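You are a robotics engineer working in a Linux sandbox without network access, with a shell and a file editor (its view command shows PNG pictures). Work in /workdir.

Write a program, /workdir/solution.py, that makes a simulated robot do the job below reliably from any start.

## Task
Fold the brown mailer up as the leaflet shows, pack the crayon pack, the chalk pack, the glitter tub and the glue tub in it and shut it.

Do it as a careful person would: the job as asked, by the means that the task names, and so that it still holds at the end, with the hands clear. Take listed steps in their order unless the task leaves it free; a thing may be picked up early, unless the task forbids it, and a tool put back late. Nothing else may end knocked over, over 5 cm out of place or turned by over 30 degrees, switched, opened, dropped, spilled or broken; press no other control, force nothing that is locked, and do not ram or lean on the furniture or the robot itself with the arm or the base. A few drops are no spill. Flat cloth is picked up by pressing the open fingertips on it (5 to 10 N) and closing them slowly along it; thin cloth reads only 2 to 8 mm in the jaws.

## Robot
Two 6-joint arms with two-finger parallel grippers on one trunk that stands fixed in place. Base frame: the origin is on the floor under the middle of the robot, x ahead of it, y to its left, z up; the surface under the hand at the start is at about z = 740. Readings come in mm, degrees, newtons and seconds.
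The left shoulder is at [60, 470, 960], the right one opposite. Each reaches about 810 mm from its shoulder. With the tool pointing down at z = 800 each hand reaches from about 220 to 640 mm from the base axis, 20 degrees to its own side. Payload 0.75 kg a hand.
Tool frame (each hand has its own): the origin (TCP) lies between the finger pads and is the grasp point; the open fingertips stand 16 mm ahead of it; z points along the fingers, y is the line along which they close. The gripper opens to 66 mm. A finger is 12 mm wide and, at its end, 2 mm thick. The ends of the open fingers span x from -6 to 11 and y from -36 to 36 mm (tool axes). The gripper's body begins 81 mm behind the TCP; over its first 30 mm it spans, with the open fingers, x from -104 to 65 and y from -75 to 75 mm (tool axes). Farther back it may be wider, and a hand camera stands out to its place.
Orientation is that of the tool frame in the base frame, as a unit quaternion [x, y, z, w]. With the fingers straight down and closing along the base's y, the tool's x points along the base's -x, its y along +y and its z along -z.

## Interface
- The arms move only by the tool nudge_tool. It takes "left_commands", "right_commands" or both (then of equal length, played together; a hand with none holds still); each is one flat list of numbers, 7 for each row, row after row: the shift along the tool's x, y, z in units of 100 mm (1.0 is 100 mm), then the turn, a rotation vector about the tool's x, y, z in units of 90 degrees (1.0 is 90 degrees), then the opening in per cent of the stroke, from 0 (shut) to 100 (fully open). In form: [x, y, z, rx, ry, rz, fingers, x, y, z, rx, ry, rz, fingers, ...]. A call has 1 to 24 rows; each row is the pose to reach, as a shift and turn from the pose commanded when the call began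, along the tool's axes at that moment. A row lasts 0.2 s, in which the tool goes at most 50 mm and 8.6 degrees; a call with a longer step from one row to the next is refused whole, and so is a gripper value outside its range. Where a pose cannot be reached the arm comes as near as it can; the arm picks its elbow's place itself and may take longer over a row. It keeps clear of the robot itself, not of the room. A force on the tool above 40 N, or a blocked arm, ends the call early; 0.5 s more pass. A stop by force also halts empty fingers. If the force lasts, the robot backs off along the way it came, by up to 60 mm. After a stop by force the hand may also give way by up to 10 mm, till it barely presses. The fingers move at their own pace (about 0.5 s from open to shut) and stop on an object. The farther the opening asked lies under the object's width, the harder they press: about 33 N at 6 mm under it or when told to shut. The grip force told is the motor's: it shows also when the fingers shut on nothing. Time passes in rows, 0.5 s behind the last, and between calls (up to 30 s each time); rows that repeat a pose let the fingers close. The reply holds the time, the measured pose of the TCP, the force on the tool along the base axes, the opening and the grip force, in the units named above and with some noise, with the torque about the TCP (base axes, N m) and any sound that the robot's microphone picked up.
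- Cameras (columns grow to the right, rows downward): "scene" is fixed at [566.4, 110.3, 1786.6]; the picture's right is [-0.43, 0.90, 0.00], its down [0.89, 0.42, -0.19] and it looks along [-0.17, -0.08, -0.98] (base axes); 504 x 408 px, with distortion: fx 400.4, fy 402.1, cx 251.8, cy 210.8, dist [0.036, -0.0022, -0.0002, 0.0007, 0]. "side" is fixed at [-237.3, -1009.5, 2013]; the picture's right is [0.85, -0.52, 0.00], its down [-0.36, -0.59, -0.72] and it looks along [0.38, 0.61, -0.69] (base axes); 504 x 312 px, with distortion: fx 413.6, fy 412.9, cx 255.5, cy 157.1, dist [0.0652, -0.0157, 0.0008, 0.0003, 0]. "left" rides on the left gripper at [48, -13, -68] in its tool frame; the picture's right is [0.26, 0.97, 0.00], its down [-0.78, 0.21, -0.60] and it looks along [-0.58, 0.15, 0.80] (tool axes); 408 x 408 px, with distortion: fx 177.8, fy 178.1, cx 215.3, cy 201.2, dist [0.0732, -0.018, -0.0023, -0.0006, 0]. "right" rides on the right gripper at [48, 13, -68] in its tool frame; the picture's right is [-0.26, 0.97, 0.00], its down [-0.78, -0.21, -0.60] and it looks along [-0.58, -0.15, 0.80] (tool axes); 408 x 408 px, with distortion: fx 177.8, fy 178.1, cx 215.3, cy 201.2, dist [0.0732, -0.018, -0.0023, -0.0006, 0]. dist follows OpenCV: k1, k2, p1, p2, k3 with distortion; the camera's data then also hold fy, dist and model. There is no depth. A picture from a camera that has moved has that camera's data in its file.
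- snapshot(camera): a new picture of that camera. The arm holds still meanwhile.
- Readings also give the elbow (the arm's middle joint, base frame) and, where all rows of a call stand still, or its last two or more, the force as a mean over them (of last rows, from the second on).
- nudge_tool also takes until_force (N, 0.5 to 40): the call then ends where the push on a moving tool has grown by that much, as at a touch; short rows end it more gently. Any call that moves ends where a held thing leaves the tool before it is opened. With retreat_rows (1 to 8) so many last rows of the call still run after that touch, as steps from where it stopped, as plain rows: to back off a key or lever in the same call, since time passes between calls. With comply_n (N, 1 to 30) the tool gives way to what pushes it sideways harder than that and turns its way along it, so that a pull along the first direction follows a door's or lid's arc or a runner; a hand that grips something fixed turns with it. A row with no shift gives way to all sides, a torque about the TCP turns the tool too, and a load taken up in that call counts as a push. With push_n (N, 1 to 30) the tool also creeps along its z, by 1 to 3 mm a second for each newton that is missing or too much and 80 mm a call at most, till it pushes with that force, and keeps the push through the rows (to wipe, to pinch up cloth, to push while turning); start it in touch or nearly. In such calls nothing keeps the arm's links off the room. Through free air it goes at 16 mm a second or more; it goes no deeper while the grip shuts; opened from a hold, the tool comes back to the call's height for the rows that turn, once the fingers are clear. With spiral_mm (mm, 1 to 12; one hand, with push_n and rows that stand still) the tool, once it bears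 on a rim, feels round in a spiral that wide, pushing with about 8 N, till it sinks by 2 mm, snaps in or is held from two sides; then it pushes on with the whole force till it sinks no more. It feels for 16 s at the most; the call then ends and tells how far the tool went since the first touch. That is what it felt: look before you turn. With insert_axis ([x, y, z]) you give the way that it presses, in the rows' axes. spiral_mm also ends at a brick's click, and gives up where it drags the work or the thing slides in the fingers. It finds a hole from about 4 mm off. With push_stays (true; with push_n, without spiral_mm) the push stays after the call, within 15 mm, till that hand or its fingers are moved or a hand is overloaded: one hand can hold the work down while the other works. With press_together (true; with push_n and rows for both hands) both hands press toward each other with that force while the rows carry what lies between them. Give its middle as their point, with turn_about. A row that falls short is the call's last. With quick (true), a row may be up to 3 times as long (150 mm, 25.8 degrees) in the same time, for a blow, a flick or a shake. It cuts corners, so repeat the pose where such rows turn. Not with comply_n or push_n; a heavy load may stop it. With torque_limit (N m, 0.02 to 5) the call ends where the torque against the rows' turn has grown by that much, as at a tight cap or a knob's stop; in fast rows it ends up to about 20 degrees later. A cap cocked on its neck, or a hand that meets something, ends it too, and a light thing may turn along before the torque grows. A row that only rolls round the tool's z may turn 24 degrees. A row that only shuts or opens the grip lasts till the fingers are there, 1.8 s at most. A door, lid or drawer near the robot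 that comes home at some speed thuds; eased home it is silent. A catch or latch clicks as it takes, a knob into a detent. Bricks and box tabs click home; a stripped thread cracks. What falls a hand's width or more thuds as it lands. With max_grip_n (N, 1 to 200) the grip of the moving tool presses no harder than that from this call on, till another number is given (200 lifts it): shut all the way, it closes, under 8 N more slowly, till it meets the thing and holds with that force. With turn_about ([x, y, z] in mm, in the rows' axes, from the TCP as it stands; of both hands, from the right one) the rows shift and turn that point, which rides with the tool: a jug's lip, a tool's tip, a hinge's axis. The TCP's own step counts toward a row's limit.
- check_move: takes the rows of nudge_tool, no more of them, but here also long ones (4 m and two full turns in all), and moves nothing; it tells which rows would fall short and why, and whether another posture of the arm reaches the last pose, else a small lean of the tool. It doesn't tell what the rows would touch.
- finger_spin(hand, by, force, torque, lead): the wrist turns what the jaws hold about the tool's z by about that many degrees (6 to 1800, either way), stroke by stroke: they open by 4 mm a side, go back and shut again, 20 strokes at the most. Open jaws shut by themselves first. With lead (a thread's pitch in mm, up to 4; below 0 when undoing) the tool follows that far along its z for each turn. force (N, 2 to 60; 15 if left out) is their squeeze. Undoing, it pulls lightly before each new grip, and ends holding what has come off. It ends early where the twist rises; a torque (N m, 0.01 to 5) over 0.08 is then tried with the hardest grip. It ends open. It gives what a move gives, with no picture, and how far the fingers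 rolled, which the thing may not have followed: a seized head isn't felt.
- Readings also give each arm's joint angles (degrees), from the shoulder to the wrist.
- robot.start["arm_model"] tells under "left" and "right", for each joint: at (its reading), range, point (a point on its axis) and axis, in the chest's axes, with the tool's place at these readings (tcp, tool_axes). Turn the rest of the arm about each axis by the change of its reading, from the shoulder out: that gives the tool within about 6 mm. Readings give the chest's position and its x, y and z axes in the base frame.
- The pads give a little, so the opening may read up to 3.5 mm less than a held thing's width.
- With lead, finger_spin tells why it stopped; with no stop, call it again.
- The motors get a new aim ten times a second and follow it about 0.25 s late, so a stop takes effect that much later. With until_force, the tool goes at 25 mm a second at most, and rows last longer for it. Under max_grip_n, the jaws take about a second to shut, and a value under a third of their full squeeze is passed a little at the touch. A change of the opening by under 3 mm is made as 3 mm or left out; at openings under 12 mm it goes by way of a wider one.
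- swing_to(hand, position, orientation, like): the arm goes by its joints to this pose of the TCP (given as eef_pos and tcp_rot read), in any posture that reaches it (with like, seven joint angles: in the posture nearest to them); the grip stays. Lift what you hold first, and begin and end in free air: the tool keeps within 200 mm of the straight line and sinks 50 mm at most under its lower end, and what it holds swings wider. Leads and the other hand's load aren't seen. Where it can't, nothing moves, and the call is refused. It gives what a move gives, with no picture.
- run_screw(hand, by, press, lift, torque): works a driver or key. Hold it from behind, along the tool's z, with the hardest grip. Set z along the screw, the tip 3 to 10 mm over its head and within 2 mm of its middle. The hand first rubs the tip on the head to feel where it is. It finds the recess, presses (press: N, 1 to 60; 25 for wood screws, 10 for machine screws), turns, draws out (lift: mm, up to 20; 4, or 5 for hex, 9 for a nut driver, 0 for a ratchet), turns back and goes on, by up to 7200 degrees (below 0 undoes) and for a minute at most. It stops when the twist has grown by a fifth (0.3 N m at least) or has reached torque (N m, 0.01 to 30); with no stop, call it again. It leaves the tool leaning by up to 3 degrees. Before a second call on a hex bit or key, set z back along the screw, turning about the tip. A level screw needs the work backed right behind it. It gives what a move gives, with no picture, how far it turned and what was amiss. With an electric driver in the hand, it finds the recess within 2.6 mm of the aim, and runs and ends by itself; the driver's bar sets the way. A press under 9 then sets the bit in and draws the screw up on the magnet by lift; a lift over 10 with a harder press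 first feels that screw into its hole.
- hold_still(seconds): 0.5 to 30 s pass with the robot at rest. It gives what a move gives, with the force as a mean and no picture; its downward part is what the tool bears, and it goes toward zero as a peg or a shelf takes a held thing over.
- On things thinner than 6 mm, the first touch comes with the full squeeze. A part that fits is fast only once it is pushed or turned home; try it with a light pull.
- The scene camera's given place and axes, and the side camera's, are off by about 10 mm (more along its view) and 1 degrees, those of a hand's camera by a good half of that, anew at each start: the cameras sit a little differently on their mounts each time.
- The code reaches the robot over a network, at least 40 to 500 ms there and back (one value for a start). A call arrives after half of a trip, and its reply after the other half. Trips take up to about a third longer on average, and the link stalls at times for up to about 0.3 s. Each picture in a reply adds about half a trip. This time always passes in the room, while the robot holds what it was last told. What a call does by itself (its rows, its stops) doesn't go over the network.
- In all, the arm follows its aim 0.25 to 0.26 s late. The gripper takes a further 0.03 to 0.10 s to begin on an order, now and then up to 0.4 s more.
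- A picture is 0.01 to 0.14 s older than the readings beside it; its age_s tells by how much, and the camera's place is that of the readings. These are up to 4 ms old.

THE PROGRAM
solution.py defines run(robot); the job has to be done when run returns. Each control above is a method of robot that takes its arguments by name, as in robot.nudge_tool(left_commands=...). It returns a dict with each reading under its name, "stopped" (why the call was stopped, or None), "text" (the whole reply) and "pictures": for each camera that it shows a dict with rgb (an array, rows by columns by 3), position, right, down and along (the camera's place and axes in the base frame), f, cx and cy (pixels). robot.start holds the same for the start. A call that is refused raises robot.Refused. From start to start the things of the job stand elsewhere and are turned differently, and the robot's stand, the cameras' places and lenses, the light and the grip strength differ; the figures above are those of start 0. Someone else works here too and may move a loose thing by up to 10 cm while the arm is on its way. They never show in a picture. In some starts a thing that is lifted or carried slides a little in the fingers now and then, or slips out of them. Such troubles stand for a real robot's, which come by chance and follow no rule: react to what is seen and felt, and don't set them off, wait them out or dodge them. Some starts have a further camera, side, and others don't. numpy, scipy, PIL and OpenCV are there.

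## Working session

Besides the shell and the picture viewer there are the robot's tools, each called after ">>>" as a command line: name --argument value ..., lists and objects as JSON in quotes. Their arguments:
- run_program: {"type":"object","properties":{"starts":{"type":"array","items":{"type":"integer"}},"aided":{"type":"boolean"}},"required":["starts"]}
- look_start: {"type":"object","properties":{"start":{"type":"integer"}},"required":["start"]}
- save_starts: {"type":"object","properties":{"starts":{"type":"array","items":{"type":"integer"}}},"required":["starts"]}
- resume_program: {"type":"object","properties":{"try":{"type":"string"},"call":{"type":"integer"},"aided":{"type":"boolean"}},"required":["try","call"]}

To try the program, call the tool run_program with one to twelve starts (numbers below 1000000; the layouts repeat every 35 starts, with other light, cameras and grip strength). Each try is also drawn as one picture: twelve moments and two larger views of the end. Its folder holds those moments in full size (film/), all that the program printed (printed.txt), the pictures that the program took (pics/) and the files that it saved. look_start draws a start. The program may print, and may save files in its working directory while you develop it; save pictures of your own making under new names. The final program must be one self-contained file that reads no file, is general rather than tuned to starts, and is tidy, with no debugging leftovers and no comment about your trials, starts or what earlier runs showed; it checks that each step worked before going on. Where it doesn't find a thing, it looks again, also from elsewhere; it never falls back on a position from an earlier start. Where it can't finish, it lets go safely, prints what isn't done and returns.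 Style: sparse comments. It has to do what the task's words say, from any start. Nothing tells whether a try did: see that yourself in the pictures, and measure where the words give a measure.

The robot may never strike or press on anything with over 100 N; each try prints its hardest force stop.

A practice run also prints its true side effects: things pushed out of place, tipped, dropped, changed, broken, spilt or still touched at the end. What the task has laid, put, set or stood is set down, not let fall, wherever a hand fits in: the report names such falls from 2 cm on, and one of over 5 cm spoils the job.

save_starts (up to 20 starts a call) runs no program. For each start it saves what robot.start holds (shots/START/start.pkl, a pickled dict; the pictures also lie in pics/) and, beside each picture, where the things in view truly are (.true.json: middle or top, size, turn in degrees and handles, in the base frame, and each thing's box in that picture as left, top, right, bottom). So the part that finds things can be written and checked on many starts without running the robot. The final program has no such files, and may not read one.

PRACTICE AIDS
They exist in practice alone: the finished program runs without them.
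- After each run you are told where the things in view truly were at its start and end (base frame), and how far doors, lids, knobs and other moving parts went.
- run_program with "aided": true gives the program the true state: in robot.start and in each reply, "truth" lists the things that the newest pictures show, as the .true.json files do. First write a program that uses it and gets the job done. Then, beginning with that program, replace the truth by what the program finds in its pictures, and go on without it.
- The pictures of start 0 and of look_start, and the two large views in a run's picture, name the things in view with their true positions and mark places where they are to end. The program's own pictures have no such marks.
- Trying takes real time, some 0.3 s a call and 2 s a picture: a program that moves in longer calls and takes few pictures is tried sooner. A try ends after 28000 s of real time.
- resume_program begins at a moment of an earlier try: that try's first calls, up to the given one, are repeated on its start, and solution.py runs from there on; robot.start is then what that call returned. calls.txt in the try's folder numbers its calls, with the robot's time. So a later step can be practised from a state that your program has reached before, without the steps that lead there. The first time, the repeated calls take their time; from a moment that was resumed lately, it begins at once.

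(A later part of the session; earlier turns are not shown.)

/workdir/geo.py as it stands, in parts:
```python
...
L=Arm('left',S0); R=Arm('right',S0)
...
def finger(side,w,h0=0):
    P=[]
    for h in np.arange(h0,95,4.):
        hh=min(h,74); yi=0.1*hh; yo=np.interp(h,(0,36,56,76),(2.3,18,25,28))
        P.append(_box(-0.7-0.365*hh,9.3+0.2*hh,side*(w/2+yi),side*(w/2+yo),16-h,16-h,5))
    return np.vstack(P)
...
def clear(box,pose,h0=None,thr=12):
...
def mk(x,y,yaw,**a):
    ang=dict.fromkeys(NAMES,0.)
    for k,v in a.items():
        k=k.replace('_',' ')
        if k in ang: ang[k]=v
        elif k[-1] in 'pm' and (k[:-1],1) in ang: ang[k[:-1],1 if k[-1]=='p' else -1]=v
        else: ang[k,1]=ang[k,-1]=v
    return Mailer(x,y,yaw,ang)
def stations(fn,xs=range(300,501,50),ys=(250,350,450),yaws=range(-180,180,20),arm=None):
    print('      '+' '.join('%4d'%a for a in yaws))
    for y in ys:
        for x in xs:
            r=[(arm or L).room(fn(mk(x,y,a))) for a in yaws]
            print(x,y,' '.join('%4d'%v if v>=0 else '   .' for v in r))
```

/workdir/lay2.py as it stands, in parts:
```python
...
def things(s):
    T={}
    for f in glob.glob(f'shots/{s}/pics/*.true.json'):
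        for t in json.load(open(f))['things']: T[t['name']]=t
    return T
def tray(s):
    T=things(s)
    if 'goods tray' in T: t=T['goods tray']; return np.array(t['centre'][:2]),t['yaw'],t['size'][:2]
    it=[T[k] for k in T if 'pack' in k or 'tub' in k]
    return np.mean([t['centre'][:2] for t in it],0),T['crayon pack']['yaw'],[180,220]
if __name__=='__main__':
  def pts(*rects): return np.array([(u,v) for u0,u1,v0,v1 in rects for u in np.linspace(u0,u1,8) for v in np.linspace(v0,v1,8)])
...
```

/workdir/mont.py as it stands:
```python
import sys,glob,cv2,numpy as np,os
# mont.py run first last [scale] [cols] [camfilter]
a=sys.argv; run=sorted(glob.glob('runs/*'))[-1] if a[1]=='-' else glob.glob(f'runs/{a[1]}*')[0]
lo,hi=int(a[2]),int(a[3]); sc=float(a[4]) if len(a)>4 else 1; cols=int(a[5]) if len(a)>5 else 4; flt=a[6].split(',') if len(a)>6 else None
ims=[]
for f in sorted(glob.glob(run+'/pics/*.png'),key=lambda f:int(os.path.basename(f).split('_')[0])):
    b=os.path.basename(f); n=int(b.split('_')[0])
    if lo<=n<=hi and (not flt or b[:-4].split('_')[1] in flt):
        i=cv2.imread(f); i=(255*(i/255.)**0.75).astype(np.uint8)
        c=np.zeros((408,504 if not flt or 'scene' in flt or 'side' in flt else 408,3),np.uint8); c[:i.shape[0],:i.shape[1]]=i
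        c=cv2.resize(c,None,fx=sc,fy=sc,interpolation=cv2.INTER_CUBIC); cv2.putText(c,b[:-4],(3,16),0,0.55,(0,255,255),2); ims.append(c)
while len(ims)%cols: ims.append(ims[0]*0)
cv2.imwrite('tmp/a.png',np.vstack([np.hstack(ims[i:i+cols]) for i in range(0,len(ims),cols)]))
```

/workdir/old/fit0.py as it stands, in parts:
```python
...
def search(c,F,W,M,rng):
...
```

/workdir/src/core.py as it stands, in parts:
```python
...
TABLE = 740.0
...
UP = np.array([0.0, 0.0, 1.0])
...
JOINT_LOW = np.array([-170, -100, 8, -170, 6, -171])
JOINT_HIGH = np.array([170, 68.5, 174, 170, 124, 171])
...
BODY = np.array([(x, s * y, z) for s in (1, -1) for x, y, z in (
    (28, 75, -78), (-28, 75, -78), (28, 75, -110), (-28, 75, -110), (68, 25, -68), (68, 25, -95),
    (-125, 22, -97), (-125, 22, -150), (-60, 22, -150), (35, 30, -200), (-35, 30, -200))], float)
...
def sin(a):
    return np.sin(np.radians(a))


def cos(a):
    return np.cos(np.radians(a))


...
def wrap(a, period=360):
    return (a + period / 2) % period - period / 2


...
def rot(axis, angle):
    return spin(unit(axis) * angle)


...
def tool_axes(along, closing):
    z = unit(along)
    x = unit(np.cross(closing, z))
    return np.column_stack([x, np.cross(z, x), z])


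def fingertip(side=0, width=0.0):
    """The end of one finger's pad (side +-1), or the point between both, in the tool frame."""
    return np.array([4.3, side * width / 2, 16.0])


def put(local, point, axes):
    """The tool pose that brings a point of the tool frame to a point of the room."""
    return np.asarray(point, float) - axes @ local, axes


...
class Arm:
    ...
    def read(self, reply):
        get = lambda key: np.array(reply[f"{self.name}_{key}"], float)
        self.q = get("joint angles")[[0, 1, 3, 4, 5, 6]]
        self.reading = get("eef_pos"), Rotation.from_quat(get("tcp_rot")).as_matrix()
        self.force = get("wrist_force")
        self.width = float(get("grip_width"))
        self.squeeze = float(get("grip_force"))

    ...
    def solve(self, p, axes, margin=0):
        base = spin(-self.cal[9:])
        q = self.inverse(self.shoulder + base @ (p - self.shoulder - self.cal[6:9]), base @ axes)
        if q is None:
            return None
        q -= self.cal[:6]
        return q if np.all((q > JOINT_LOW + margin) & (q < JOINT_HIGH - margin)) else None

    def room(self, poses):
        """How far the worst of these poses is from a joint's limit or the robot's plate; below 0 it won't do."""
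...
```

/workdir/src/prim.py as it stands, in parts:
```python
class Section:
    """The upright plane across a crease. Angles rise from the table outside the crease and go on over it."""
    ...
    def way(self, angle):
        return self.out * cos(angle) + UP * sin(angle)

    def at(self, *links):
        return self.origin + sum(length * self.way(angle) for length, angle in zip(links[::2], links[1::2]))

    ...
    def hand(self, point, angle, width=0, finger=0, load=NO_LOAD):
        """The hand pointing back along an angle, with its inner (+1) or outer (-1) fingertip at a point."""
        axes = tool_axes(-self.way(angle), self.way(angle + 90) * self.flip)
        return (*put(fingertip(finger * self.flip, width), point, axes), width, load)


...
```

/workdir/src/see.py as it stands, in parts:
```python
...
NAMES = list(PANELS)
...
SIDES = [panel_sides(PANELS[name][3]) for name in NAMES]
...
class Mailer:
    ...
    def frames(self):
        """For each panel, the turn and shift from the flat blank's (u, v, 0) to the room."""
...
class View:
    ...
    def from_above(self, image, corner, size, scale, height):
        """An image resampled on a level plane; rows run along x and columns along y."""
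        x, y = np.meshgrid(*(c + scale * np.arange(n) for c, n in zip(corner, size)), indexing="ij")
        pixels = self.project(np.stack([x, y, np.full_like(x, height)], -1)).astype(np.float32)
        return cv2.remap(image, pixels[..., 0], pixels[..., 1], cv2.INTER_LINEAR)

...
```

>>> resume_program --try "030_start27" --call 63 --aided true

```text
start 27: the program ran to its end; ended at 164 s after 19 calls; force stops 0; side effects: kit box left inner is still touched; picture: runs/032_start27/film.png
truly, at the start (base frame, mm): brown mailer middle [369.0, 146.0, 741.0], turned -89.0 degrees; crayon pack middle [561.0, -310.0, 753.0], turned -171.0 degrees; brown mailer inside top [373.0, 146.0, 743.0], turned -89.0 degrees; chalk pack middle [481.0, -317.0, 753.0], turned -176.0 degrees; glitter tub middle [551.0, -210.0, 756.0], turned -174.0 degrees; glue tub middle [472.0, -218.0, 756.0], turned -174.0 degrees; brown mailer right outer wall middle [371.0, 11.0, 741.0], turned to 0.0 degrees (shut 90.0, open 0.0); brown mailer right wall top middle [372.0, -23.0, 741.0], turned to 0.0 degrees (shut 90.0, open 0.0); brown mailer right front ear middle [280.0, 17.0, 741.0], turned to -0.0 degrees (shut 90.0, open 0.0); brown mailer right inner wall middle [373.0, -58.0, 741.0], turned to 0.0 degrees (shut 90.0, open 0.0); brown mailer right back ear middle [463.0, 21.0, 741.0], turned to 0.0 degrees (shut 90.0, open 0.0); brown mailer front wall middle [276.0, 145.0, 741.0], turned to 0.0 degrees (shut 90.0, open 0.0); brown mailer back wall middle [462.0, 148.0, 741.0], turned to -0.0 degrees (shut 90.0, open 0.0); brown mailer right lid wing middle [556.0, 34.0, 741.0], turned to 0.0 degrees (shut 90.0, open 0.0); brown mailer lid middle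 [553.0, 150.0, 741.0], turned to -0.0 degrees (shut 90.0, open 0.0); brown mailer left outer wall middle [366.0, 281.0, 741.0], turned to 0.0 degrees (shut 90.0, open 0.0)
truly, at the end (base frame, mm): brown mailer middle [362.0, 291.0, 757.0], turned -16.0 degrees; crayon pack middle [561.0, -310.0, 753.0], turned -171.0 degrees; brown mailer inside top [363.0, 295.0, 758.0], turned -16.0 degrees; chalk pack middle [481.0, -317.0, 753.0], turned -176.0 degrees; glitter tub middle [551.0, -210.0, 756.0], turned -174.0 degrees; glue tub middle [472.0, -218.0, 756.0], turned -174.0 degrees; brown mailer right back ear middle [509.0, 342.0, 743.0], turned to 0.9 degrees (shut 90.0, open 0.0); brown mailer right outer wall middle [492.0, 253.0, 757.0], turned to 0.0 degrees (shut 90.0, open 0.0); brown mailer right lid wing middle [524.0, 435.0, 742.0], turned to 0.0 degrees (shut 90.0, open 0.0); brown mailer right wall top middle [525.0, 244.0, 757.0], turned to 0.1 degrees (shut 90.0, open 0.0); brown mailer back wall middle [387.0, 379.0, 742.0], turned to 15.2 degrees (shut 90.0, open 0.0); brown mailer right inner wall middle [558.0, 234.0, 757.0], turned to 0.0 degrees (shut 90.0, open 0.0); brown mailer lid middle [413.0, 466.0, 742.0], turned to -1.1 degrees (shut 90.0, open 0.0); brown mailer right front ear middle [460.0, 170.0, 780.0], turned to 1.2 degrees (shut 90.0, open 0.0); brown mailer front wall middle [337.0, 205.0, 780.0], turned to 0.0 degrees (shut 90.0, open 0.0); brown mailer tuck flap middle [437.0, 551.0, 742.0], turned to 0.0 degrees (shut 90.0, open 0.0)
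truly, parts that move: brown mailer right outer wall turns from 90 (shut) to 0 (open) degrees: 0 at the start, 0 to 2.2 on the way, 0 at the end; brown mailer right wall top turns from 90 (shut) to 0 (open) degrees: 0 at the start, 0 to 0.1 on the way, 0.1 at the end; brown mailer right front ear turns from 90 (shut) to 0 (open) degrees: -0 at the start, -0 to 1.2 on the way, 1.2 at the end; brown mailer right inner wall turns from 90 (shut) to 0 (open) degrees: 0 at the start, 0 to 0 on the way, 0 at the end; brown mailer right back ear turns from 90 (shut) to 0 (open) degrees: 0 at the start, 0 to 1.8 on the way, 0.9 at the end; brown mailer front wall turns from 90 (shut) to 0 (open) degrees: 0 at the start, 0 to 0 on the way, 0 at the end; brown mailer back wall turns from 90 (shut) to 0 (open) degrees: -0 at the start, -0 to 51.9 on the way, 15.2 at the end; brown mailer right lid wing turns from 90 (shut) to 0 (open) degrees: 0 at the start, 0 to 0 on the way, 0 at the end
resumed carried gap 0.4
65   | [364.0, 299.0, 742.0] -17.0 0
(array([0.5, 0.2, 0.1]), np.int64(61))
73 closed 3.2 l tip [107.7  58.3   1.2] err [-0.5 -2.  -2. ] f [ 4.7  5.8 31.1] w 62.6
74   | [364.0, 298.0, 742.0] -17.0 0
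75 tilt l tip [107.3  53.4   2. ] err [-1.1 -5.3 -2.1] f [-10.   10.3  31.4] w 59.9
76  rbe=2 bw=27 | [362.0, 290.0, 742.0] -16.0 0
77 tilt l tip [107.2  55.6   2.8] err [-0.4 -3.7 -3. ] f [-8.3 11.2 32.2] w 56.2
78  row=2 rfe=1 bw=52 | [361.0, 289.0, 744.0] -16.0 1
81 set rfe=1 rbe=1 bw=15 l=-1 | [362.0, 291.0, 757.0] -16.0 14
CKPT back prised call 82 t 164
```

```bash
cd /workdir && ls runs/032*/pics && python3 mont.py 032 70 90 0.9 3
```

```text
089_scene.json
089_scene.png
091_left.json
091_left.png
100_left.json
100_left.png
102_left.json
102_left.png
104_left.json
104_left.png
107_left.json
107_left.png
108_scene.json
108_scene.png
```

View /workdir/tmp/a.png

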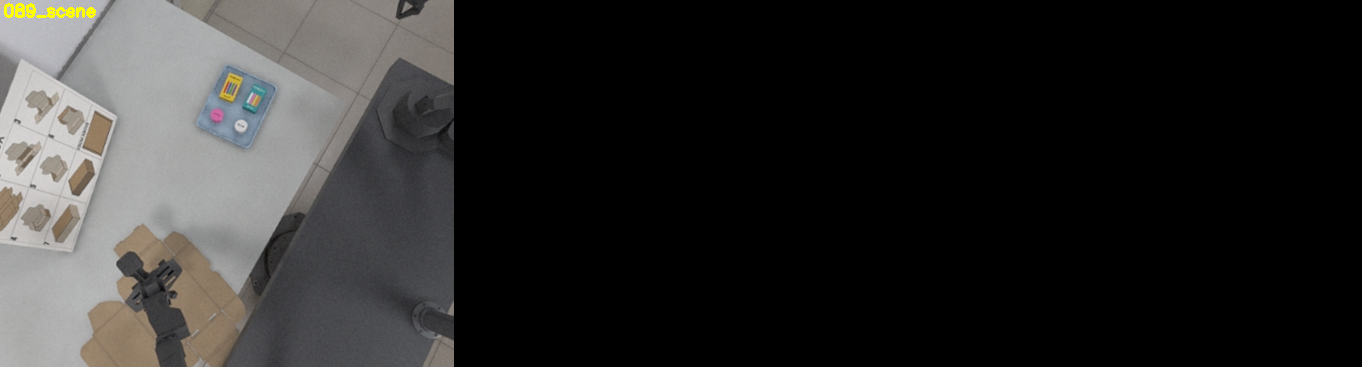

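```bash
cd /workdir && python3 mont.py 032 100 110 0.9 4 left
```

```text
(no output)
```

View /workdir/tmp/a.png

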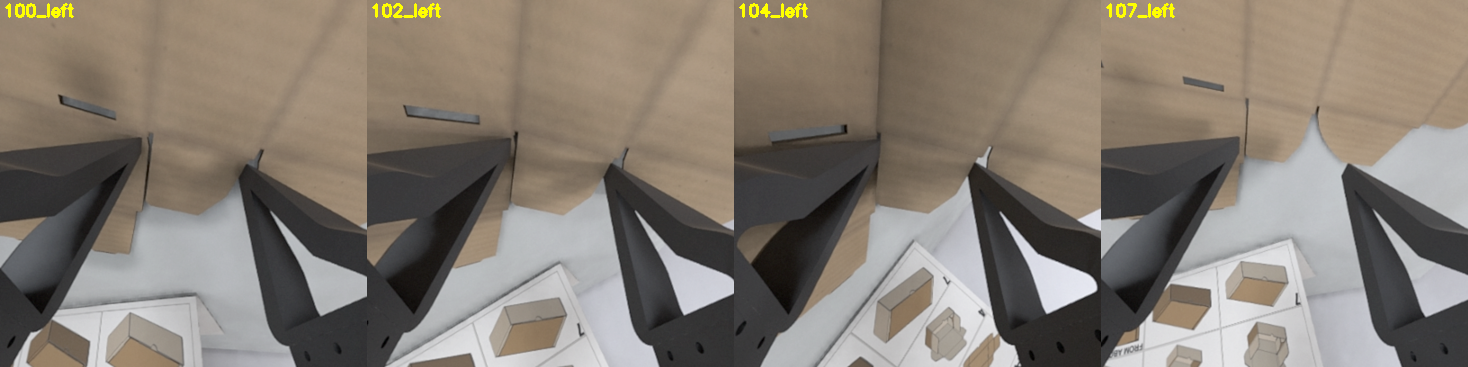

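```bash
cd /workdir
cat > tmp/f1.py <<'EOF'
exec(open('geo.py').read())
def fork(b,s,th,e,ug,r,up,w=0,wall=1):
    sec=Section(b,s*ug,61.5*wall,(0,wall)); er=sec.way(th); n=sec.way(th+90)
    z=-(cos(e)*s*b.u+sin(e)*er)
    axes=tool_axes(z,n)
    if (axes[:,0]@er<0)!=up: axes=tool_axes(z,-n)
    return (*put(fingertip(),sec.at(r,th),axes),w)
if __name__=='__main__':
  for up in (True,False):
    for e,ug,r in ((30,90,45),(35,88,40),(40,90,40),(45,90,35)):
        print('D405 up' if up else 'down',e,ug,r)
        for th,thh,w in ((25,45,44),(90,90,0),(128,131,0)):
            b=mk(400,400,-90,back=th); print('   ',th,clear(b,fork(b,1,thh,e,ug,r,up,w),None,10))
EOF
python3 tmp/f1.py
```

```text
D405 up 30 90 45
    25 rail/table -1, cam/table 6
    90 d405/wing+ 9
    128 rail/table 6, rail/top+ 10, rail/inner+ 2, d405/wing+ 9, cam/table 9, cam/inner+ 5
D405 up 35 88 40
    25 rail/table 1, rail/wing+ 2, cam/table 9
    90 rail/wing+ 2, d405/wing+ 0
    128 rail/table 9, rail/top+ 7, rail/inner+ 5, rail/wing+ 2, d405/wing+ 1, cam/inner+ 8
D405 up 40 90 40
    25 rail/table 7, rail/wing+ 0
    90 rail/wing+ 1, d405/tuck 7, d405/wing+ 0
    128 rail/wing+ 0, d405/tuck 7, d405/wing+ 0
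D405 up 45 90 35
    25 rail/table 8, rail/wing+ 0
    90 rail/wing+ 1, body/wing+ 7, d405/lid 7, d405/tuck 0, d405/wing+ 0
    128 rail/wing+ 0, body/wing+ 7, d405/lid 7, d405/tuck 1, d405/wing+ 0
down 30 90 45
    25 rail/table -6, d405/table -21
    90 d405/table -9, cam/wing+ 1
    128 rail/table 1, rail/top+ 9, rail/inner+ 0, d405/table -21, d405/inner+ 2, cam/wing+ 0
down 35 88 40
    25 rail/table -4, rail/wing+ 7, d405/table -15
    90 rail/wing+ 8, d405/table 0, cam/wing+ 1
    128 rail/table 3, rail/top+ 7, rail/inner+ 0, rail/wing+ 8, d405/table -14, d405/inner+ 5, cam/wing+ 0
down 40 90 40
    25 rail/table 2, rail/wing+ 3, d405/table -4
    90 rail/wing+ 3, cam/wing+ 1
    128 rail/table 9, rail/inner+ 5, rail/wing+ 2, d405/table -3, cam/wing+ 0
down 45 90 35
    25 rail/table 4, rail/wing+ 0, d405/table 3
    90 rail/wing+ 1, cam/wing+ 1
    128 rail/top+ 10, rail/inner+ 8, rail/wing+ 0, d405/table 5, cam/wing+ 0
```

```bash
cd /workdir && cat lay2.py | head -50; cat tmp/tab.py | head -40; python3 -c "
import json;d=json.load(open('shots/14/pics/000_scene.true.json'))
print(type(d)); 
for t in (d if isinstance(d,list) else d.get('things',d)): 
    if 'mailer ' not in t['name']: print({k:v for k,v in t.items() if k!='box'})"
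```

```text
import json,glob,pickle,numpy as np,cv2
exec(open('src/core.py').read()+open('src/see.py').read())
def things(s):
    T={}
    for f in glob.glob(f'shots/{s}/pics/*.true.json'):
        for t in json.load(open(f))['things']: T[t['name']]=t
    return T
def tray(s):
    T=things(s)
    if 'goods tray' in T: t=T['goods tray']; return np.array(t['centre'][:2]),t['yaw'],t['size'][:2]
    it=[T[k] for k in T if 'pack' in k or 'tub' in k]
    return np.mean([t['centre'][:2] for t in it],0),T['crayon pack']['yaw'],[180,220]
if __name__=='__main__':
  def pts(*rects): return np.array([(u,v) for u0,u1,v0,v1 in rects for u in np.linspace(u0,u1,8) for v in np.linspace(v0,v1,8)])
  shapes={'flat':pts((-235,235,-63,63),(-156,156,-124,124),(-145,145,124,235),(-87,87,235,299)),'flap':pts((-105,235,-63,63)),'box':pts((-105,105,-63,63))}
  for s in range(35):
    c,yaw,size=tray(s); A=rot(UP,yaw)[:2,:2]; out=''
    for k,P in shapes.items():
        best=(9999,)
        for a in range(-135,-44,5):
            Q=P@rot(UP,a)[:2,:2].T; B=shapes['box']@rot(UP,a)[:2,:2].T
            for x in range(250,450,10):
                if x+B[:,0].min()<215 or x+Q[:,0].max()>610: continue
                for y in range(-100,400,10):
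                    d=np.hypot(x-60,y+470)
                    if d>=best[0]: break
                    l=np.abs((Q+[x,y]-c)@A)-np.array(size)/2
                    if l.max(1).min()>15: best=(round(d),x,y,a); break
        out+=f' {k} {best}'
    print(s,c.round(),round(wrap(yaw,180)),size,out)
import pickle,sys
exec(open('src/core.py').read()+open('src/see.py').read())
ims=[]
for s in range(35):
    st=pickle.load(open(f'shots/{s}/start.pkl','rb'))
    if 'side' not in st['pictures']: continue
    v=View(st['pictures']['side'])
    im=v.from_above(v.rgb,(0,-600),(130,230),7.0,TABLE)[::-1,::-1,::-1].copy()
    for y in (400,600,800): cv2.line(im,(229-int((y+600)/7),0),(229-int((y+600)/7),129),(0,0,255),1)
    for x in (200,600): cv2.line(im,(0,129-int(x/7)),(229,129-int(x/7)),(0,255,0),1)
    cv2.putText(im,str(s),(200,15),0,0.5,(0,255,255),2); ims.append(im)
print(len(ims))
while len(ims)%6: ims.append(ims[0]*0)
cv2.imwrite('tmp/a.png',np.vstack([np.hstack(ims[i:i+6]) for i in range(0,len(ims),6)]))
<class 'dict'>
{'name': 'brown mailer', 'centre': [325.0, 285.0, 741.0], 'size': [206.0, 123.0, 3.0], 'yaw': -119.0, 'tilt': 0, 'foot_top_z': [740.0, 743.0]}
{'name': 'crayon pack', 'centre': [460.0, -45.0, 753.0], 'size': [44.0, 82.0, 18.0], 'yaw': -99.0, 'tilt': 0, 'foot_top_z': [744.0, 762.0]}
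{'name': 'chalk pack', 'centre': [443.0, -123.0, 753.0], 'size': [44.0, 82.0, 18.0], 'yaw': -104.0, 'tilt': 0, 'foot_top_z': [744.0, 762.0]}
{'name': 'glitter tub', 'centre': [362.0, -24.0, 756.0], 'size': [38.0, 38.0, 25.0], 'yaw': -102.0, 'tilt': 0, 'foot_top_z': [744.0, 769.0]}
{'name': 'glue tub', 'centre': [346.0, -102.0, 756.0], 'size': [38.0, 38.0, 25.0], 'yaw': -102.0, 'tilt': 0, 'foot_top_z': [744.0, 769.0]}
{'name': 'goods tray', 'centre': [411.0, -75.0, 746.0], 'size': [180.0, 220.0, 13.0], 'yaw': -102.0, 'tilt': 0, 'foot_top_z': [740.0, 753.0]}
```

```bash
cd /workdir && cat > tmp/lay3.py <<'EOF'
exec(open('lay2.py').read().split("if __name__")[0])
rows=[]
for s in range(35):
    c,yaw,size=tray(s); T=things(s); m=T['brown mailer']
    K=np.array([(a,b) for a in(-90,90) for b in (-110,110)])@rot(UP,yaw)[:2,:2].T+c
    rows.append((round(np.hypot(*(K-[60,-470]).T).max()),s,c.round().tolist(),round(wrap(yaw,180)),'ymax',round(K[:,1].max()),'xmin',round(K[:,0].min()),m['centre'][:2],m['yaw']))
for r in sorted(rows)[::-1]: print(*r)
EOF
python3 tmp/lay3.py; python3 tmp/tab.py
```

```text
719 33 [457.0, -48.0] 7 ymax 72 xmin 354 [349.0, 378.0] -96.0
694 32 [504.0, -142.0] -89 ymax -50 xmin 392 [420.0, 266.0] -73.0
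691 17 [427.0, -57.0] -17 ymax 75 xmin 309 [316.0, 326.0] -83.0
663 14 [411.0, -75.0] 78 ymax 36 xmin 285 [325.0, 285.0] -119.0
638 25 [526.0, -297.0] 63 ymax -167 xmin 387 [368.0, 217.0] -60.0
637 5 [477.0, -202.0] -90 ymax -112 xmin 367 [356.0, 182.0] -81.0
627 20 [489.0, -236.0] -8 ymax -115 xmin 385 [344.0, 191.0] -101.0
625 23 [415.0, -139.0] 4 ymax -23 xmin 318 [362.0, 224.0] -64.0
622 27 [516.0, -264.0] 9 ymax -141 xmin 410 [369.0, 146.0] -89.0
616 26 [348.0, -91.0] 12 ymax 35 xmin 237 [401.0, 285.0] -60.0
604 3 [462.0, -196.0] -55 ymax -59 xmin 320 [391.0, 211.0] -72.0
603 13 [406.0, -166.0] -88 ymax -72 xmin 293 [335.0, 274.0] -110.0
592 1 [426.0, -200.0] 70 ymax -78 xmin 292 [294.0, 220.0] -62.0
590 7 [434.0, -203.0] 11 ymax -78 xmin 325 [277.0, 274.0] -114.0
587 11 [405.0, -188.0] -16 ymax -57 xmin 288 [356.0, 166.0] -122.0
578 0 [429.0, -238.0] -19 ymax -104 xmin 308 [378.0, 123.0] -67.0
572 16 [489.0, -286.0] 20 ymax -152 xmin 367 [397.0, 229.0] -85.0
563 31 [380.0, -170.0] -41 ymax -28 xmin 240 [300.0, 162.0] -91.0
560 8 [411.0, -242.0] 77 ymax -130 xmin 284 [274.0, 266.0] -103.0
551 4 [367.0, -170.0] -42 ymax -28 xmin 227 [337.0, 275.0] -126.0
550 15 [350.0, -180.0] -72 ymax -60 xmin 218 [364.0, 224.0] -80.0
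543 6 [434.0, -271.0] 41 ymax -129 xmin 294 [333.0, 185.0] -99.0
542 12 [385.0, -211.0] -44 ymax -69 xmin 244 [314.0, 208.0] -123.0
535 19 [349.0, -185.0] -56 ymax -49 xmin 207 [290.0, 219.0] -70.0
534 10 [382.0, -233.0] -36 ymax -91 xmin 245 [368.0, 163.0] -66.0
532 30 [387.0, -246.0] -74 ymax -129 xmin 256 [339.0, 220.0] -111.0
530 9 [435.0, -331.0] -81 ymax -225 xmin 312 [344.0, 161.0] -79.0
522 24 [330.0, -198.0] -20 ymax -64 xmin 208 [271.0, 293.0] -60.0
521 21 [350.0, -223.0] 1 ymax -111 xmin 258 [274.0, 177.0] -88.0
521 18 [380.0, -266.0] -12 ymax -140 xmin 269 [313.0, 92.0] -65.0
520 2 [370.0, -247.0] -77 ymax -135 xmin 243 [355.0, 142.0] -74.0
509 28 [390.0, -309.0] -28 ymax -170 xmin 259 [299.0, 178.0] -120.0
505 29 [382.0, -301.0] 83 ymax -198 xmin 261 [269.0, 27.0] -110.0
491 22 [371.0, -305.0] -36 ymax -163 xmin 234 [280.0, 172.0] -105.0
480 34 [357.0, -297.0] -40 ymax -155 xmin 217 [304.0, 197.0] -112.0
35
```

View /workdir/tmp/a.png

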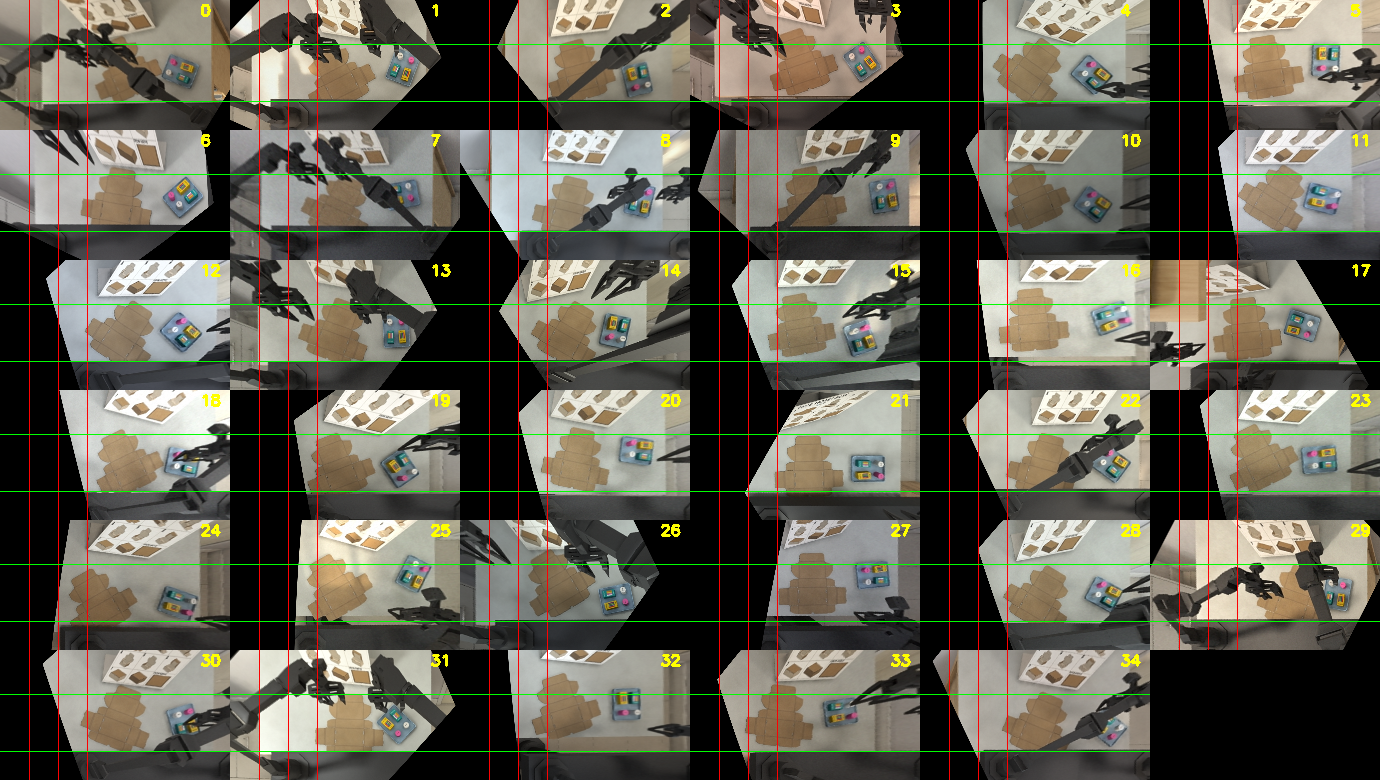

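```bash
cd /workdir && cat > tmp/f2.py <<'EOF'
__name__='x'
exec(open('tmp/f1.py').read())
for e,ug,r in ((30,86,52),(26,84,54),(33,88,50)):
    print(e,ug,r)
    for th,thh,w in ((28,50,40),(90,90,0),(128,125,0)):
        b=mk(400,400,-90,back=th); print('   ',th,clear(b,fork(b,1,thh,e,ug,r,True,w),None,14))
def pinch(b,s,flip): 
    S=Section(b,108*s,61.5,(0,1),flip); return [S.hand(S.at(-3,0,1.5,90),88+t,60,1) for t in (0,20,40,56)]
xs=(300,350,400,450); ys=(250,350,450)
for s in (1,-1):
    print('fork',s); stations(lambda b:[fork(b,s,th,30,ug,52,True) for th,ug in ((50,160),(50,86),(90,86),(125,86))],xs,ys)
EOF
python3 tmp/f2.py
```

```text
30 86 52
    28 rail/table 13, rail/wing+ 7
    90 rail/wing+ 7, d405/wing+ 9
    128 rail/wing+ 7, d405/wing+ 9
26 84 54
    28 rail/table 10, rail/wing+ 10, cam/table 11
    90 rail/wing+ 10, d405/wing+ 13
    128 rail/wing+ 10, d405/wing+ 13, cam/inner+ 11
33 88 50
    28 rail/wing+ 5
    90 rail/wing+ 5, d405/wing+ 8
    128 rail/wing+ 5, d405/wing+ 8
fork 1
      -180 -160 -140 -120 -100  -80  -60  -40  -20    0   20   40   60   80  100  120  140  160
300 250    .    .    .    .    .    .    .    .    .    .    7   12    9    .    .    .    .    .
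350 250    .    .    .    .    .    .    .    .    .    .    .    8   14    .    .    .    .    .
400 250    .    .    .    .    .    .    .    .    .    .    .    .   10   14    .    .    .    .
450 250    .    .    .    .    .    .    .    .    .    .    .    .    3   17   10    .    .    .
300 350    .    .    .    .    .    .    .    .    .    .    2    6    6    .    .    .    .    .
350 350    .    .    .    .    .    .    .    .    .    .    .    9   11    .    .    .    .    .
400 350    .    .    .    .    .    .    .    .    .    .    .    .    9   13    .    .    .    .
450 350    .    .    7    .    .    .    .    .    .    .    .    .    1   13   12    .    .    .
300 450    .    .    .    .    2    .    .    .    .    .    .    0    3    .    .    .    .    .
350 450    .    .    .    .    2    .    .    .    .    .    .    1    7    .    .    .    .    .
400 450    .    .    .   10    .    .    .    .    .    .    .    .    5   13    .    .    .    .
450 450    .    .   17    4    .    .    .    .    .    .    .    .    .    7   12    .    .    .
fork -1
      -180 -160 -140 -120 -100  -80  -60  -40  -20    0   20   40   60   80  100  120  140  160
300 250    .    .    .    1   15    2    .    .    .    .    .    .    .    .    .    .    .    .
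350 250    .    .    .    .    8   13    .    .    .    .    .    .    .    .    .    .    .    .
400 250    .    .    .    .    .   16    5    .    .    .    .    .    .    .    .    .    .    .
450 250    .    .    .    .    .    9   14    .    .    .    .    .    .    .    .    .    .    .
300 350    .    .    .    .   11    2    .    .    .    .    .    .    .    .    .    .    .    .
350 350    .    .    .    .    3   16    .    .    .    .    .    .    .    .    .    .    .    .
400 350    .    .    .    .    .   10   11    .    .    .    .    .    .    .    .    .    .    .
450 350    .    .    .    .    .    2   18    2    .    .    .    .    .    5    .    .    .    .
300 450    .    .    .    .    3    2    .    .    .    .    .    .    .    .    .    2    .    .
350 450    .    .    .    .    .    7    .    .    .    .    .    .    .    .    .    6    .    .
400 450    .    .    .    .    .    .   14    .    .    .    .    .    .    .   10    0    .    .
450 450    .    .    .    .    .    .    9   12    .    .    .    .    .   12    4    .    .    .
```

```bash
cd /workdir && cat > tmp/f3.py <<'EOF'
__name__='x'
exec(open('tmp/f1.py').read())
def pinch(b,s,flip): 
    S=Section(b,108*s,61.5,(0,1),flip); return [S.hand(S.at(-3,0,1.5,90),88+t,60,1) for t in (0,20,40,56)]
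xs=(300,330,360,390); ys=(280,340); yaws=range(-110,-55,5)
print('fork'); stations(lambda b:[fork(b,-1,th,30,ug,52,True) for th,ug in ((50,160),(50,86),(90,86),(125,86))],xs,ys,yaws)
for s,flip in ((1,1),(1,-1),(-1,1),(-1,-1)):
    print('pinch',s,flip); stations(lambda b:pinch(b,s,flip),xs,ys[1:],yaws)
EOF
python3 tmp/f3.py
```

```text
fork
      -110 -105 -100  -95  -90  -85  -80  -75  -70  -65  -60
300 280    8   11   14   15   12    9    2    .    .    .    .
330 280    2    6   10   13   16   14   11    8    4    .    .
360 280    .    0    5    9   13   16   16   12    9    5    .
390 280    .    .    .    4    8   12   15   17   13   10    5
300 340    6    9   12   14   13   11    2    .    .    .    .
330 340    0    4    7   10   13   15   13   10    5    .    .
360 340    .    .    1    6    9   12   15   14   12    8    .
390 340    .    .    .    0    4    8   12   15   16   13    9
pinch 1 1
      -110 -105 -100  -95  -90  -85  -80  -75  -70  -65  -60
300 340    3   12   14   15   11    7    4    1    .    .    .
330 340   12   13   15   17   18   14   10    7    3    .    .
360 340   12   13   15   16   18   20   16   12    8    4    1
390 340    9   10   12   14   17   19   17   16   13    9    5
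pinch 1 -1
      -110 -105 -100  -95  -90  -85  -80  -75  -70  -65  -60
300 340    0    5    5   16   18   20   21   23   24   26   27
330 340    5   13   16   18   20   21   23   25   26   28   29
360 340   12   13   15   17   19   21   24   26   27   27   27
390 340    9   11   13   15   17   20   23   23   23   23   23
pinch -1 1
      -110 -105 -100  -95  -90  -85  -80  -75  -70  -65  -60
300 340    5    3    .    .    .    .    .    0    .    .    .
330 340    8    6    .    .    .    2    2    2    3    .    .
360 340   12    7    0    .    .    2    5    5    5    6    .
390 340    9    8    0    .    .    2    8    8    8    9    9
pinch -1 -1
      -110 -105 -100  -95  -90  -85  -80  -75  -70  -65  -60
300 340    4    2    .    .    .    0    0    1    2    .    .
330 340    8    3    .    .    .    2    2    3    4    5    6
360 340   11    5    .    .    .    5    5    6    6    7    8
390 340    9    6    .    .    .    5    9    9    9    9   10
```

```bash
cd /workdir && cat > tmp/f4.py <<'EOF'
__name__='x'
exec(open('tmp/f1.py').read())
from scipy.optimize import minimize
def entry(b,s,th,x,du=0):
    e,thh,roll,w,under,r=x
    S=Section(b,s*(86+du),61.5,(0,1))
    axes=fork(b,s,thh,e,86,52,True)[1]@rot(UP,roll)
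    side=-np.sign(axes[:,1]@S.way(th+90))
    return (*put(fingertip(side,w),S.at(r,th,under,th-90),axes),w),side
def signed(b,P,th):
    S=Section(b,0,61.5,(0,1)); n=(P-S.origin)@S.way(th+90); out=[]
    best=np.full(len(P),1e9)
    for name,axes,origin,(corner,_,normal,_) in zip(NAMES,*b.frames(),SIDES):
        if name in('back','lid','tuck') or name[0] in('wing','back ear'):
            l=(P-origin)@axes; best=np.minimum(best,(l[:,:2]@normal.T-(corner*normal).sum(1)).max(1))
    return n,best
def margins(b,th,x,du):
    (p,axes,w),side=entry(b,-1,th,x,du); m={}
    for k,Q in PARTS.items():
        P=p+Q@axes.T; m[k+'T']=P[:,2].min()-TABLE-3-3
        n,d=signed(b,P,th); m[k]=np.maximum(d,np.abs(n)-1.5).min()
    for k,sd in (('B',side),('A',-side)):
        P=p+finger(sd,w)@axes.T; n,d=signed(b,P,th)
        m[k]=np.maximum(d,(n if k=='A' else -n)-1.5).min(); m[k+'T']=P[:,2].min()-TABLE
    return m
for th in (22,28,35):
    b=mk(310,320,-92,back=th)
    f=lambda x:-min(min(margins(b,th,x,du).values()) for du in (0,25,50))+5*max(0,x[3]-66)+max(0,x[5]-53)+max(0,45-x[5])
    r=min((minimize(f,x0,method='Nelder-Mead',options=dict(maxfev=350,initial_simplex=np.vstack([x0,x0+np.diag([6,8,8,8,4,3])]))) for x0 in ([30,55,0,50,10,50.],)),key=lambda r:r.fun)
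    print(th,r.x.round(),round(-r.fun,1),{k:round(v) for k,v in margins(b,th,r.x,0).items() if v<12})
EOF
time python3 tmp/f4.py
```

```text
22 [ 26.  76. -29.  63.  11.  47.] -0.5 {'railT': -1, 'camT': 1, 'B': -1, 'BT': 4}
28 [ 33.  59. -35.  66.  20.  53.] 5.3 {'railT': 5, 'rail': 5, 'd405': 12, 'B': 5, 'BT': 5}
35 [30. 45. -9. 66.  8. 53.] 6.7 {'railT': 7, 'rail': 7, 'd405': 10, 'B': 7}
real	0m24.539s
user	0m24.596s
sys	0m0.092s
```

```bash
cd /workdir
cat > tmp/lay4.py <<'EOF'
exec(open('lay2.py').read().split("if __name__")[0])
import collections
print(collections.Counter(k for s in range(35) for k in things(s) if 'mailer' not in k))
import pickle
ims=[]
for s in range(35):
    st=pickle.load(open(f'shots/{s}/start.pkl','rb'))
    v=View(st['pictures']['scene'])
    im=v.from_above(v.rgb,(450,-200),(80,190),4.5,TABLE)[::-1,::-1,::-1].copy()
    im=(255*(im/255.)**0.7).astype(np.uint8)
    for y in (200,300,400,500): cv2.line(im,(189-int((y+200)/4.5),0),(189-int((y+200)/4.5),79),(0,0,255),1)
    for x in (620,670): cv2.line(im,(0,79-int((x-450)/4.5)),(189,79-int((x-450)/4.5)),(0,255,0),1)
    cv2.putText(im,str(s),(160,75),0,0.5,(0,255,255),2); ims.append(im)
cv2.imwrite('tmp/a.png',np.vstack([np.hstack(ims[i:i+7]) for i in range(0,len(ims),7)]))
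EOF
python3 tmp/lay4.py
```

```text
Counter({'crayon pack': 35, 'chalk pack': 35, 'glitter tub': 35, 'glue tub': 35, 'goods tray': 30})
```

View /workdir/tmp/a.png

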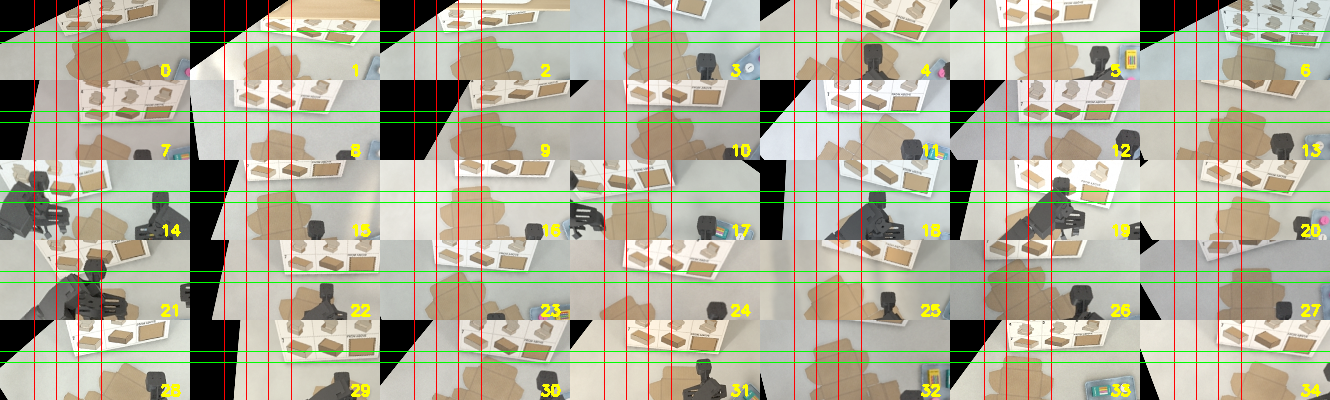

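```bash
cd /workdir
cat > tmp/f5.py <<'EOF'
exec(open('geo.py').read())
PS=(0,15,30,45,60,70,80,90,110,130,148); TH=(90,100,113,128,144,152,159,162,161,161,162)
def path(b,flip,ug,slide):
    out=[]
    for psi,th in zip(PS,TH):
        S=Section(b,ug,61.5,(0,-1),flip); d=np.array([*slide,0])*min(1,psi/45)
        p,ax,*_=S.hand(S.at(123,psi,4,th),th); out.append((p+d,ax,psi,d))
    return out
def ext(b,P):
    lo,hi,ylo,yhi=1e9,0,1e9,0
    for p,ax,psi,d in P:
        S=Section(b,0,61.5,(0,-1))
        pts=[S.at(r,psi)+u*b.u+d for u in(-234,234) for r in (5,118)]+[S.at(123,psi,l,psi+(70 if psi else 0))+u*b.u+d for u in(-155,155) for l in(0,60)]+[b(u,v)+d for u,v in((87,299),(-87,299),(144,217),(-144,217))]
        pts=np.array(pts); up=pts[:,2]>765
        if up.any(): lo=min(lo,pts[up,0].min())
        hi=max(hi,(pts[:,0]-0.4*(pts[:,2]-740)).max()); ylo=min(ylo,pts[:,1].min()); yhi=max(yhi,pts[:,1].max())
    return lo,hi,ylo,yhi
res=[]
for yaw in range(-90,91,10):
  for x in range(300,481,20):
    for y in (260,320,380,440):
      b=mk(x,y,yaw)
      for slide in ((0,0),(40,0),(80,0),(60,-60),(0,-80),(-60,0),(-120,0),(-60,-60)):
        lo,hi,ylo,yhi=ext(b,path(b,1,0,slide))
        if lo<192 or hi>598 or ylo<95 or yhi>700: continue
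        for flip in (1,-1):
          for ug in (-50,50):
            P=path(b,flip,ug,slide); S=Section(b,0,-61.5,(0,-1),flip)
            r=L.room(P+[S.hand(S.at(-10,0),88+t,62,1) for t in (0,45)])
            if r>5:
                Q=np.array([L.solve(*p[:2]) for p in P]); res.append((round(r),round(np.abs(np.diff(Q,axis=0)).max()),round(Q[:,4].min()),x,y,yaw,slide,flip,ug,np.round([lo,hi,ylo,yhi])))
print(len(res))
import collections; print(collections.Counter(r[5] for r in res))
for r in sorted(res,key=lambda r:-r[0])[:25]: print(*r)
EOF
time python3 tmp/f5.py
```

```text
0
Counter()
real	0m15.009s
user	0m15.027s
sys	0m0.056s
```

```bash
cd /workdir && cat > tmp/f6.py <<'EOF'
exec(open('tmp/f5.py').read().split('res=[]')[0])
def room(P):
    w=99
    for p,ax,*_ in P:
        q=L.solve(p,ax,-90)
        if q is None: return -99
        body=p+BODY@ax.T
        w=min(w,(q-JOINT_LOW).min(),(JOINT_HIGH-q).min(),np.maximum(body[:,0]-186,body[:,2]-842).min())
    return w
for yaw in range(-120,121,10):
  best=(-999,); bestreach=(-999,)
  for x in range(280,481,15):
    for y in (260,320,380,440):
      b=mk(x,y,yaw)
      for slide in ((0,0),(40,0),(80,0),(120,0),(60,-60),(0,-80),(-60,0),(-120,0),(-60,-60)):
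        lo,hi,ylo,yhi=ext(b,path(b,1,0,slide)); m=min(lo-185,600-hi,ylo-90,720-yhi)
        if m<-40 or m<best[0]: continue
        for flip in (1,-1):
          for ug in (-60,60):
            P=path(b,flip,ug,slide); S=Section(b,0,-61.5,(0,-1),flip)
            r=room(P+[S.hand(S.at(-10,0),88+t,62,1) for t in (0,45)])
            best=max(best,(round(min(m,r)),round(m),round(r),x,y,slide,flip,ug,np.round([lo,hi,ylo,yhi]).tolist()))
  print(yaw,*best)
EOF
time python3 tmp/f6.py
```

```text
-120 -99 -27 -99 325 440 (0, 0) 1 60 [163.0, 627.0, 157.0, 671.0]
-110 -34 -34 -20 280 440 (0, 0) 1 60 [151.0, 591.0, 165.0, 679.0]
-100 -12 -12 -10 295 380 (-60, 0) 1 -60 [173.0, 605.0, 121.0, 620.0]
-90 -10 6 -10 295 440 (-60, 0) 1 60 [210.0, 594.0, 206.0, 674.0]
-80 -12 -12 -10 295 320 (-60, 0) -1 60 [173.0, 605.0, 80.0, 579.0]
-70 -19 -19 -10 295 320 (0, 0) -1 -60 [166.0, 606.0, 81.0, 595.0]
-60 -27 -27 -10 325 320 (0, 0) 1 -60 [163.0, 627.0, 89.0, 603.0]
-50 -36 -36 -2 340 380 (0, -80) 1 -60 [149.0, 625.0, 107.0, 639.0]
-40 -29 -29 10 370 320 (0, -80) 1 -60 [157.0, 629.0, 73.0, 605.0]
-30 -999
-20 -38 -38 24 385 260 (0, -80) 1 -60 [147.0, 635.0, 79.0, 571.0]
-10 -40 -40 29 385 260 (0, -80) 1 -60 [145.0, 625.0, 113.0, 570.0]
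0 -33 -33 28 400 260 (0, 0) 1 -60 [166.0, 633.0, 138.0, 559.0]
10 -33 -33 27 355 260 (60, -60) 1 60 [154.0, 633.0, 113.0, 570.0]
20 -30 -30 24 370 260 (60, -60) 1 60 [155.0, 628.0, 93.0, 571.0]
30 -25 -25 29 385 380 (60, -60) 1 60 [162.0, 625.0, 184.0, 682.0]
40 -18 -18 22 370 320 (80, 0) 1 60 [167.0, 609.0, 126.0, 605.0]
50 2 2 4 385 320 (80, 0) 1 60 [191.0, 598.0, 104.0, 603.0]
60 4 23 4 355 380 (120, 0) 1 60 [213.0, 577.0, 149.0, 663.0]
70 4 18 4 415 440 (60, -60) 1 60 [222.0, 582.0, 153.0, 679.0]
80 5 7 5 445 440 (120, 0) 1 60 [328.0, 593.0, 200.0, 699.0]
90 10 19 10 460 380 (120, 0) 1 -60 [367.0, 581.0, 146.0, 614.0]
100 6 7 6 445 440 (120, 0) -1 -60 [328.0, 593.0, 181.0, 680.0]
110 4 41 4 370 440 (120, 0) -1 -60 [237.0, 557.0, 165.0, 679.0]
120 4 23 4 355 440 (120, 0) -1 -60 [213.0, 577.0, 157.0, 671.0]
real	0m36.596s
user	0m36.723s
sys	0m0.056s
```

```bash
cd /workdir && cat > tmp/f7.py <<'EOF'
exec(open('tmp/f5.py').read().split('res=[]')[0])
def lean(P,a):
    out=[]
    for p,ax,psi,d in P:
        tip=p+ax@fingertip(); ax=ax@rot([0,1,0],a); out.append((tip-ax@fingertip(),ax,psi,d))
    return out
def info(P):
    Q=[L.solve(p,ax,-90) for p,ax,*_ in P]
    if any(q is None for q in Q): return -99,None
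    Q=np.array(Q); pl=min(np.maximum((p+BODY@ax.T)[:,0]-183,(p+BODY@ax.T)[:,2]-836).min() for p,ax,*_ in P)
    lo=(Q-JOINT_LOW).min(0); lo[4]-=10
    return min(lo.min(),(JOINT_HIGH-Q).min(),pl),(Q.min(0).round().tolist(),Q.max(0).round().tolist(),round(pl))
for yaw in (40,50,60,70,80,90,100,110):
  best=(-999,)
  for x in range(340,481,20):
    for y in (300,370,440):
      b=mk(x,y,yaw)
      for slide in ((40,0),(80,0),(120,0),(160,0),(80,-70),(140,-70)):
        lo,hi,ylo,yhi=ext(b,path(b,1,0,slide)); m=min(lo-183,600-hi,ylo-85,720-yhi)
        if m<-20 or m<best[0]: continue
        for flip in (1,-1):
          for ug in (-60,60):
           for a in (-18,0,18):
            r,txt=info(lean(path(b,flip,ug,slide),a))
            if min(m,r)>best[0]: best=(round(min(m,r)),round(m),round(r),x,y,slide,flip,ug,a,txt)
  print(yaw,*best)
EOF
time python3 tmp/f7.py
```

```text
40 -19 -19 -9 340 300 (120, 0) 1 -60 -18 ([-24.0, 9.0, 116.0, -175.0, 10.0, -157.0], [53.0, 51.0, 171.0, 177.0, 97.0, 130.0], -9)
50 3 3 10 340 370 (120, 0) 1 60 0 ([-51.0, 17.0, 113.0, -0.0, 28.0, -85.0], [14.0, 34.0, 142.0, 107.0, 72.0, 64.0], 10)
60 14 18 14 340 440 (140, -70) 1 60 18 ([-49.0, 24.0, 105.0, 18.0, 45.0, -77.0], [-7.0, 36.0, 138.0, 95.0, 74.0, 40.0], 14)
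70 10 13 10 400 370 (120, 0) 1 60 18 ([-42.0, 23.0, 97.0, 21.0, 38.0, -85.0], [-0.0, 38.0, 145.0, 110.0, 73.0, 56.0], 10)
80 12 12 15 400 370 (160, 0) 1 60 18 ([-29.0, 22.0, 99.0, 24.0, 31.0, -90.0], [-2.0, 36.0, 151.0, 129.0, 77.0, 61.0], 16)
90 14 30 14 420 370 (160, 0) -1 -60 18 ([28.0, 28.0, 83.0, -108.0, 43.0, -51.0], [56.0, 43.0, 134.0, -18.0, 71.0, 74.0], 14)
100 12 12 16 400 370 (160, 0) -1 -60 18 ([27.0, 32.0, 82.0, -93.0, 52.0, -44.0], [61.0, 42.0, 121.0, -16.0, 74.0, 64.0], 16)
110 10 13 10 420 440 (80, 0) -1 -60 0 ([9.0, 20.0, 97.0, -112.0, 27.0, -61.0], [63.0, 36.0, 142.0, 0.0, 71.0, 85.0], 10)
real	0m10.153s
user	0m10.314s
sys	0m0.032s
```

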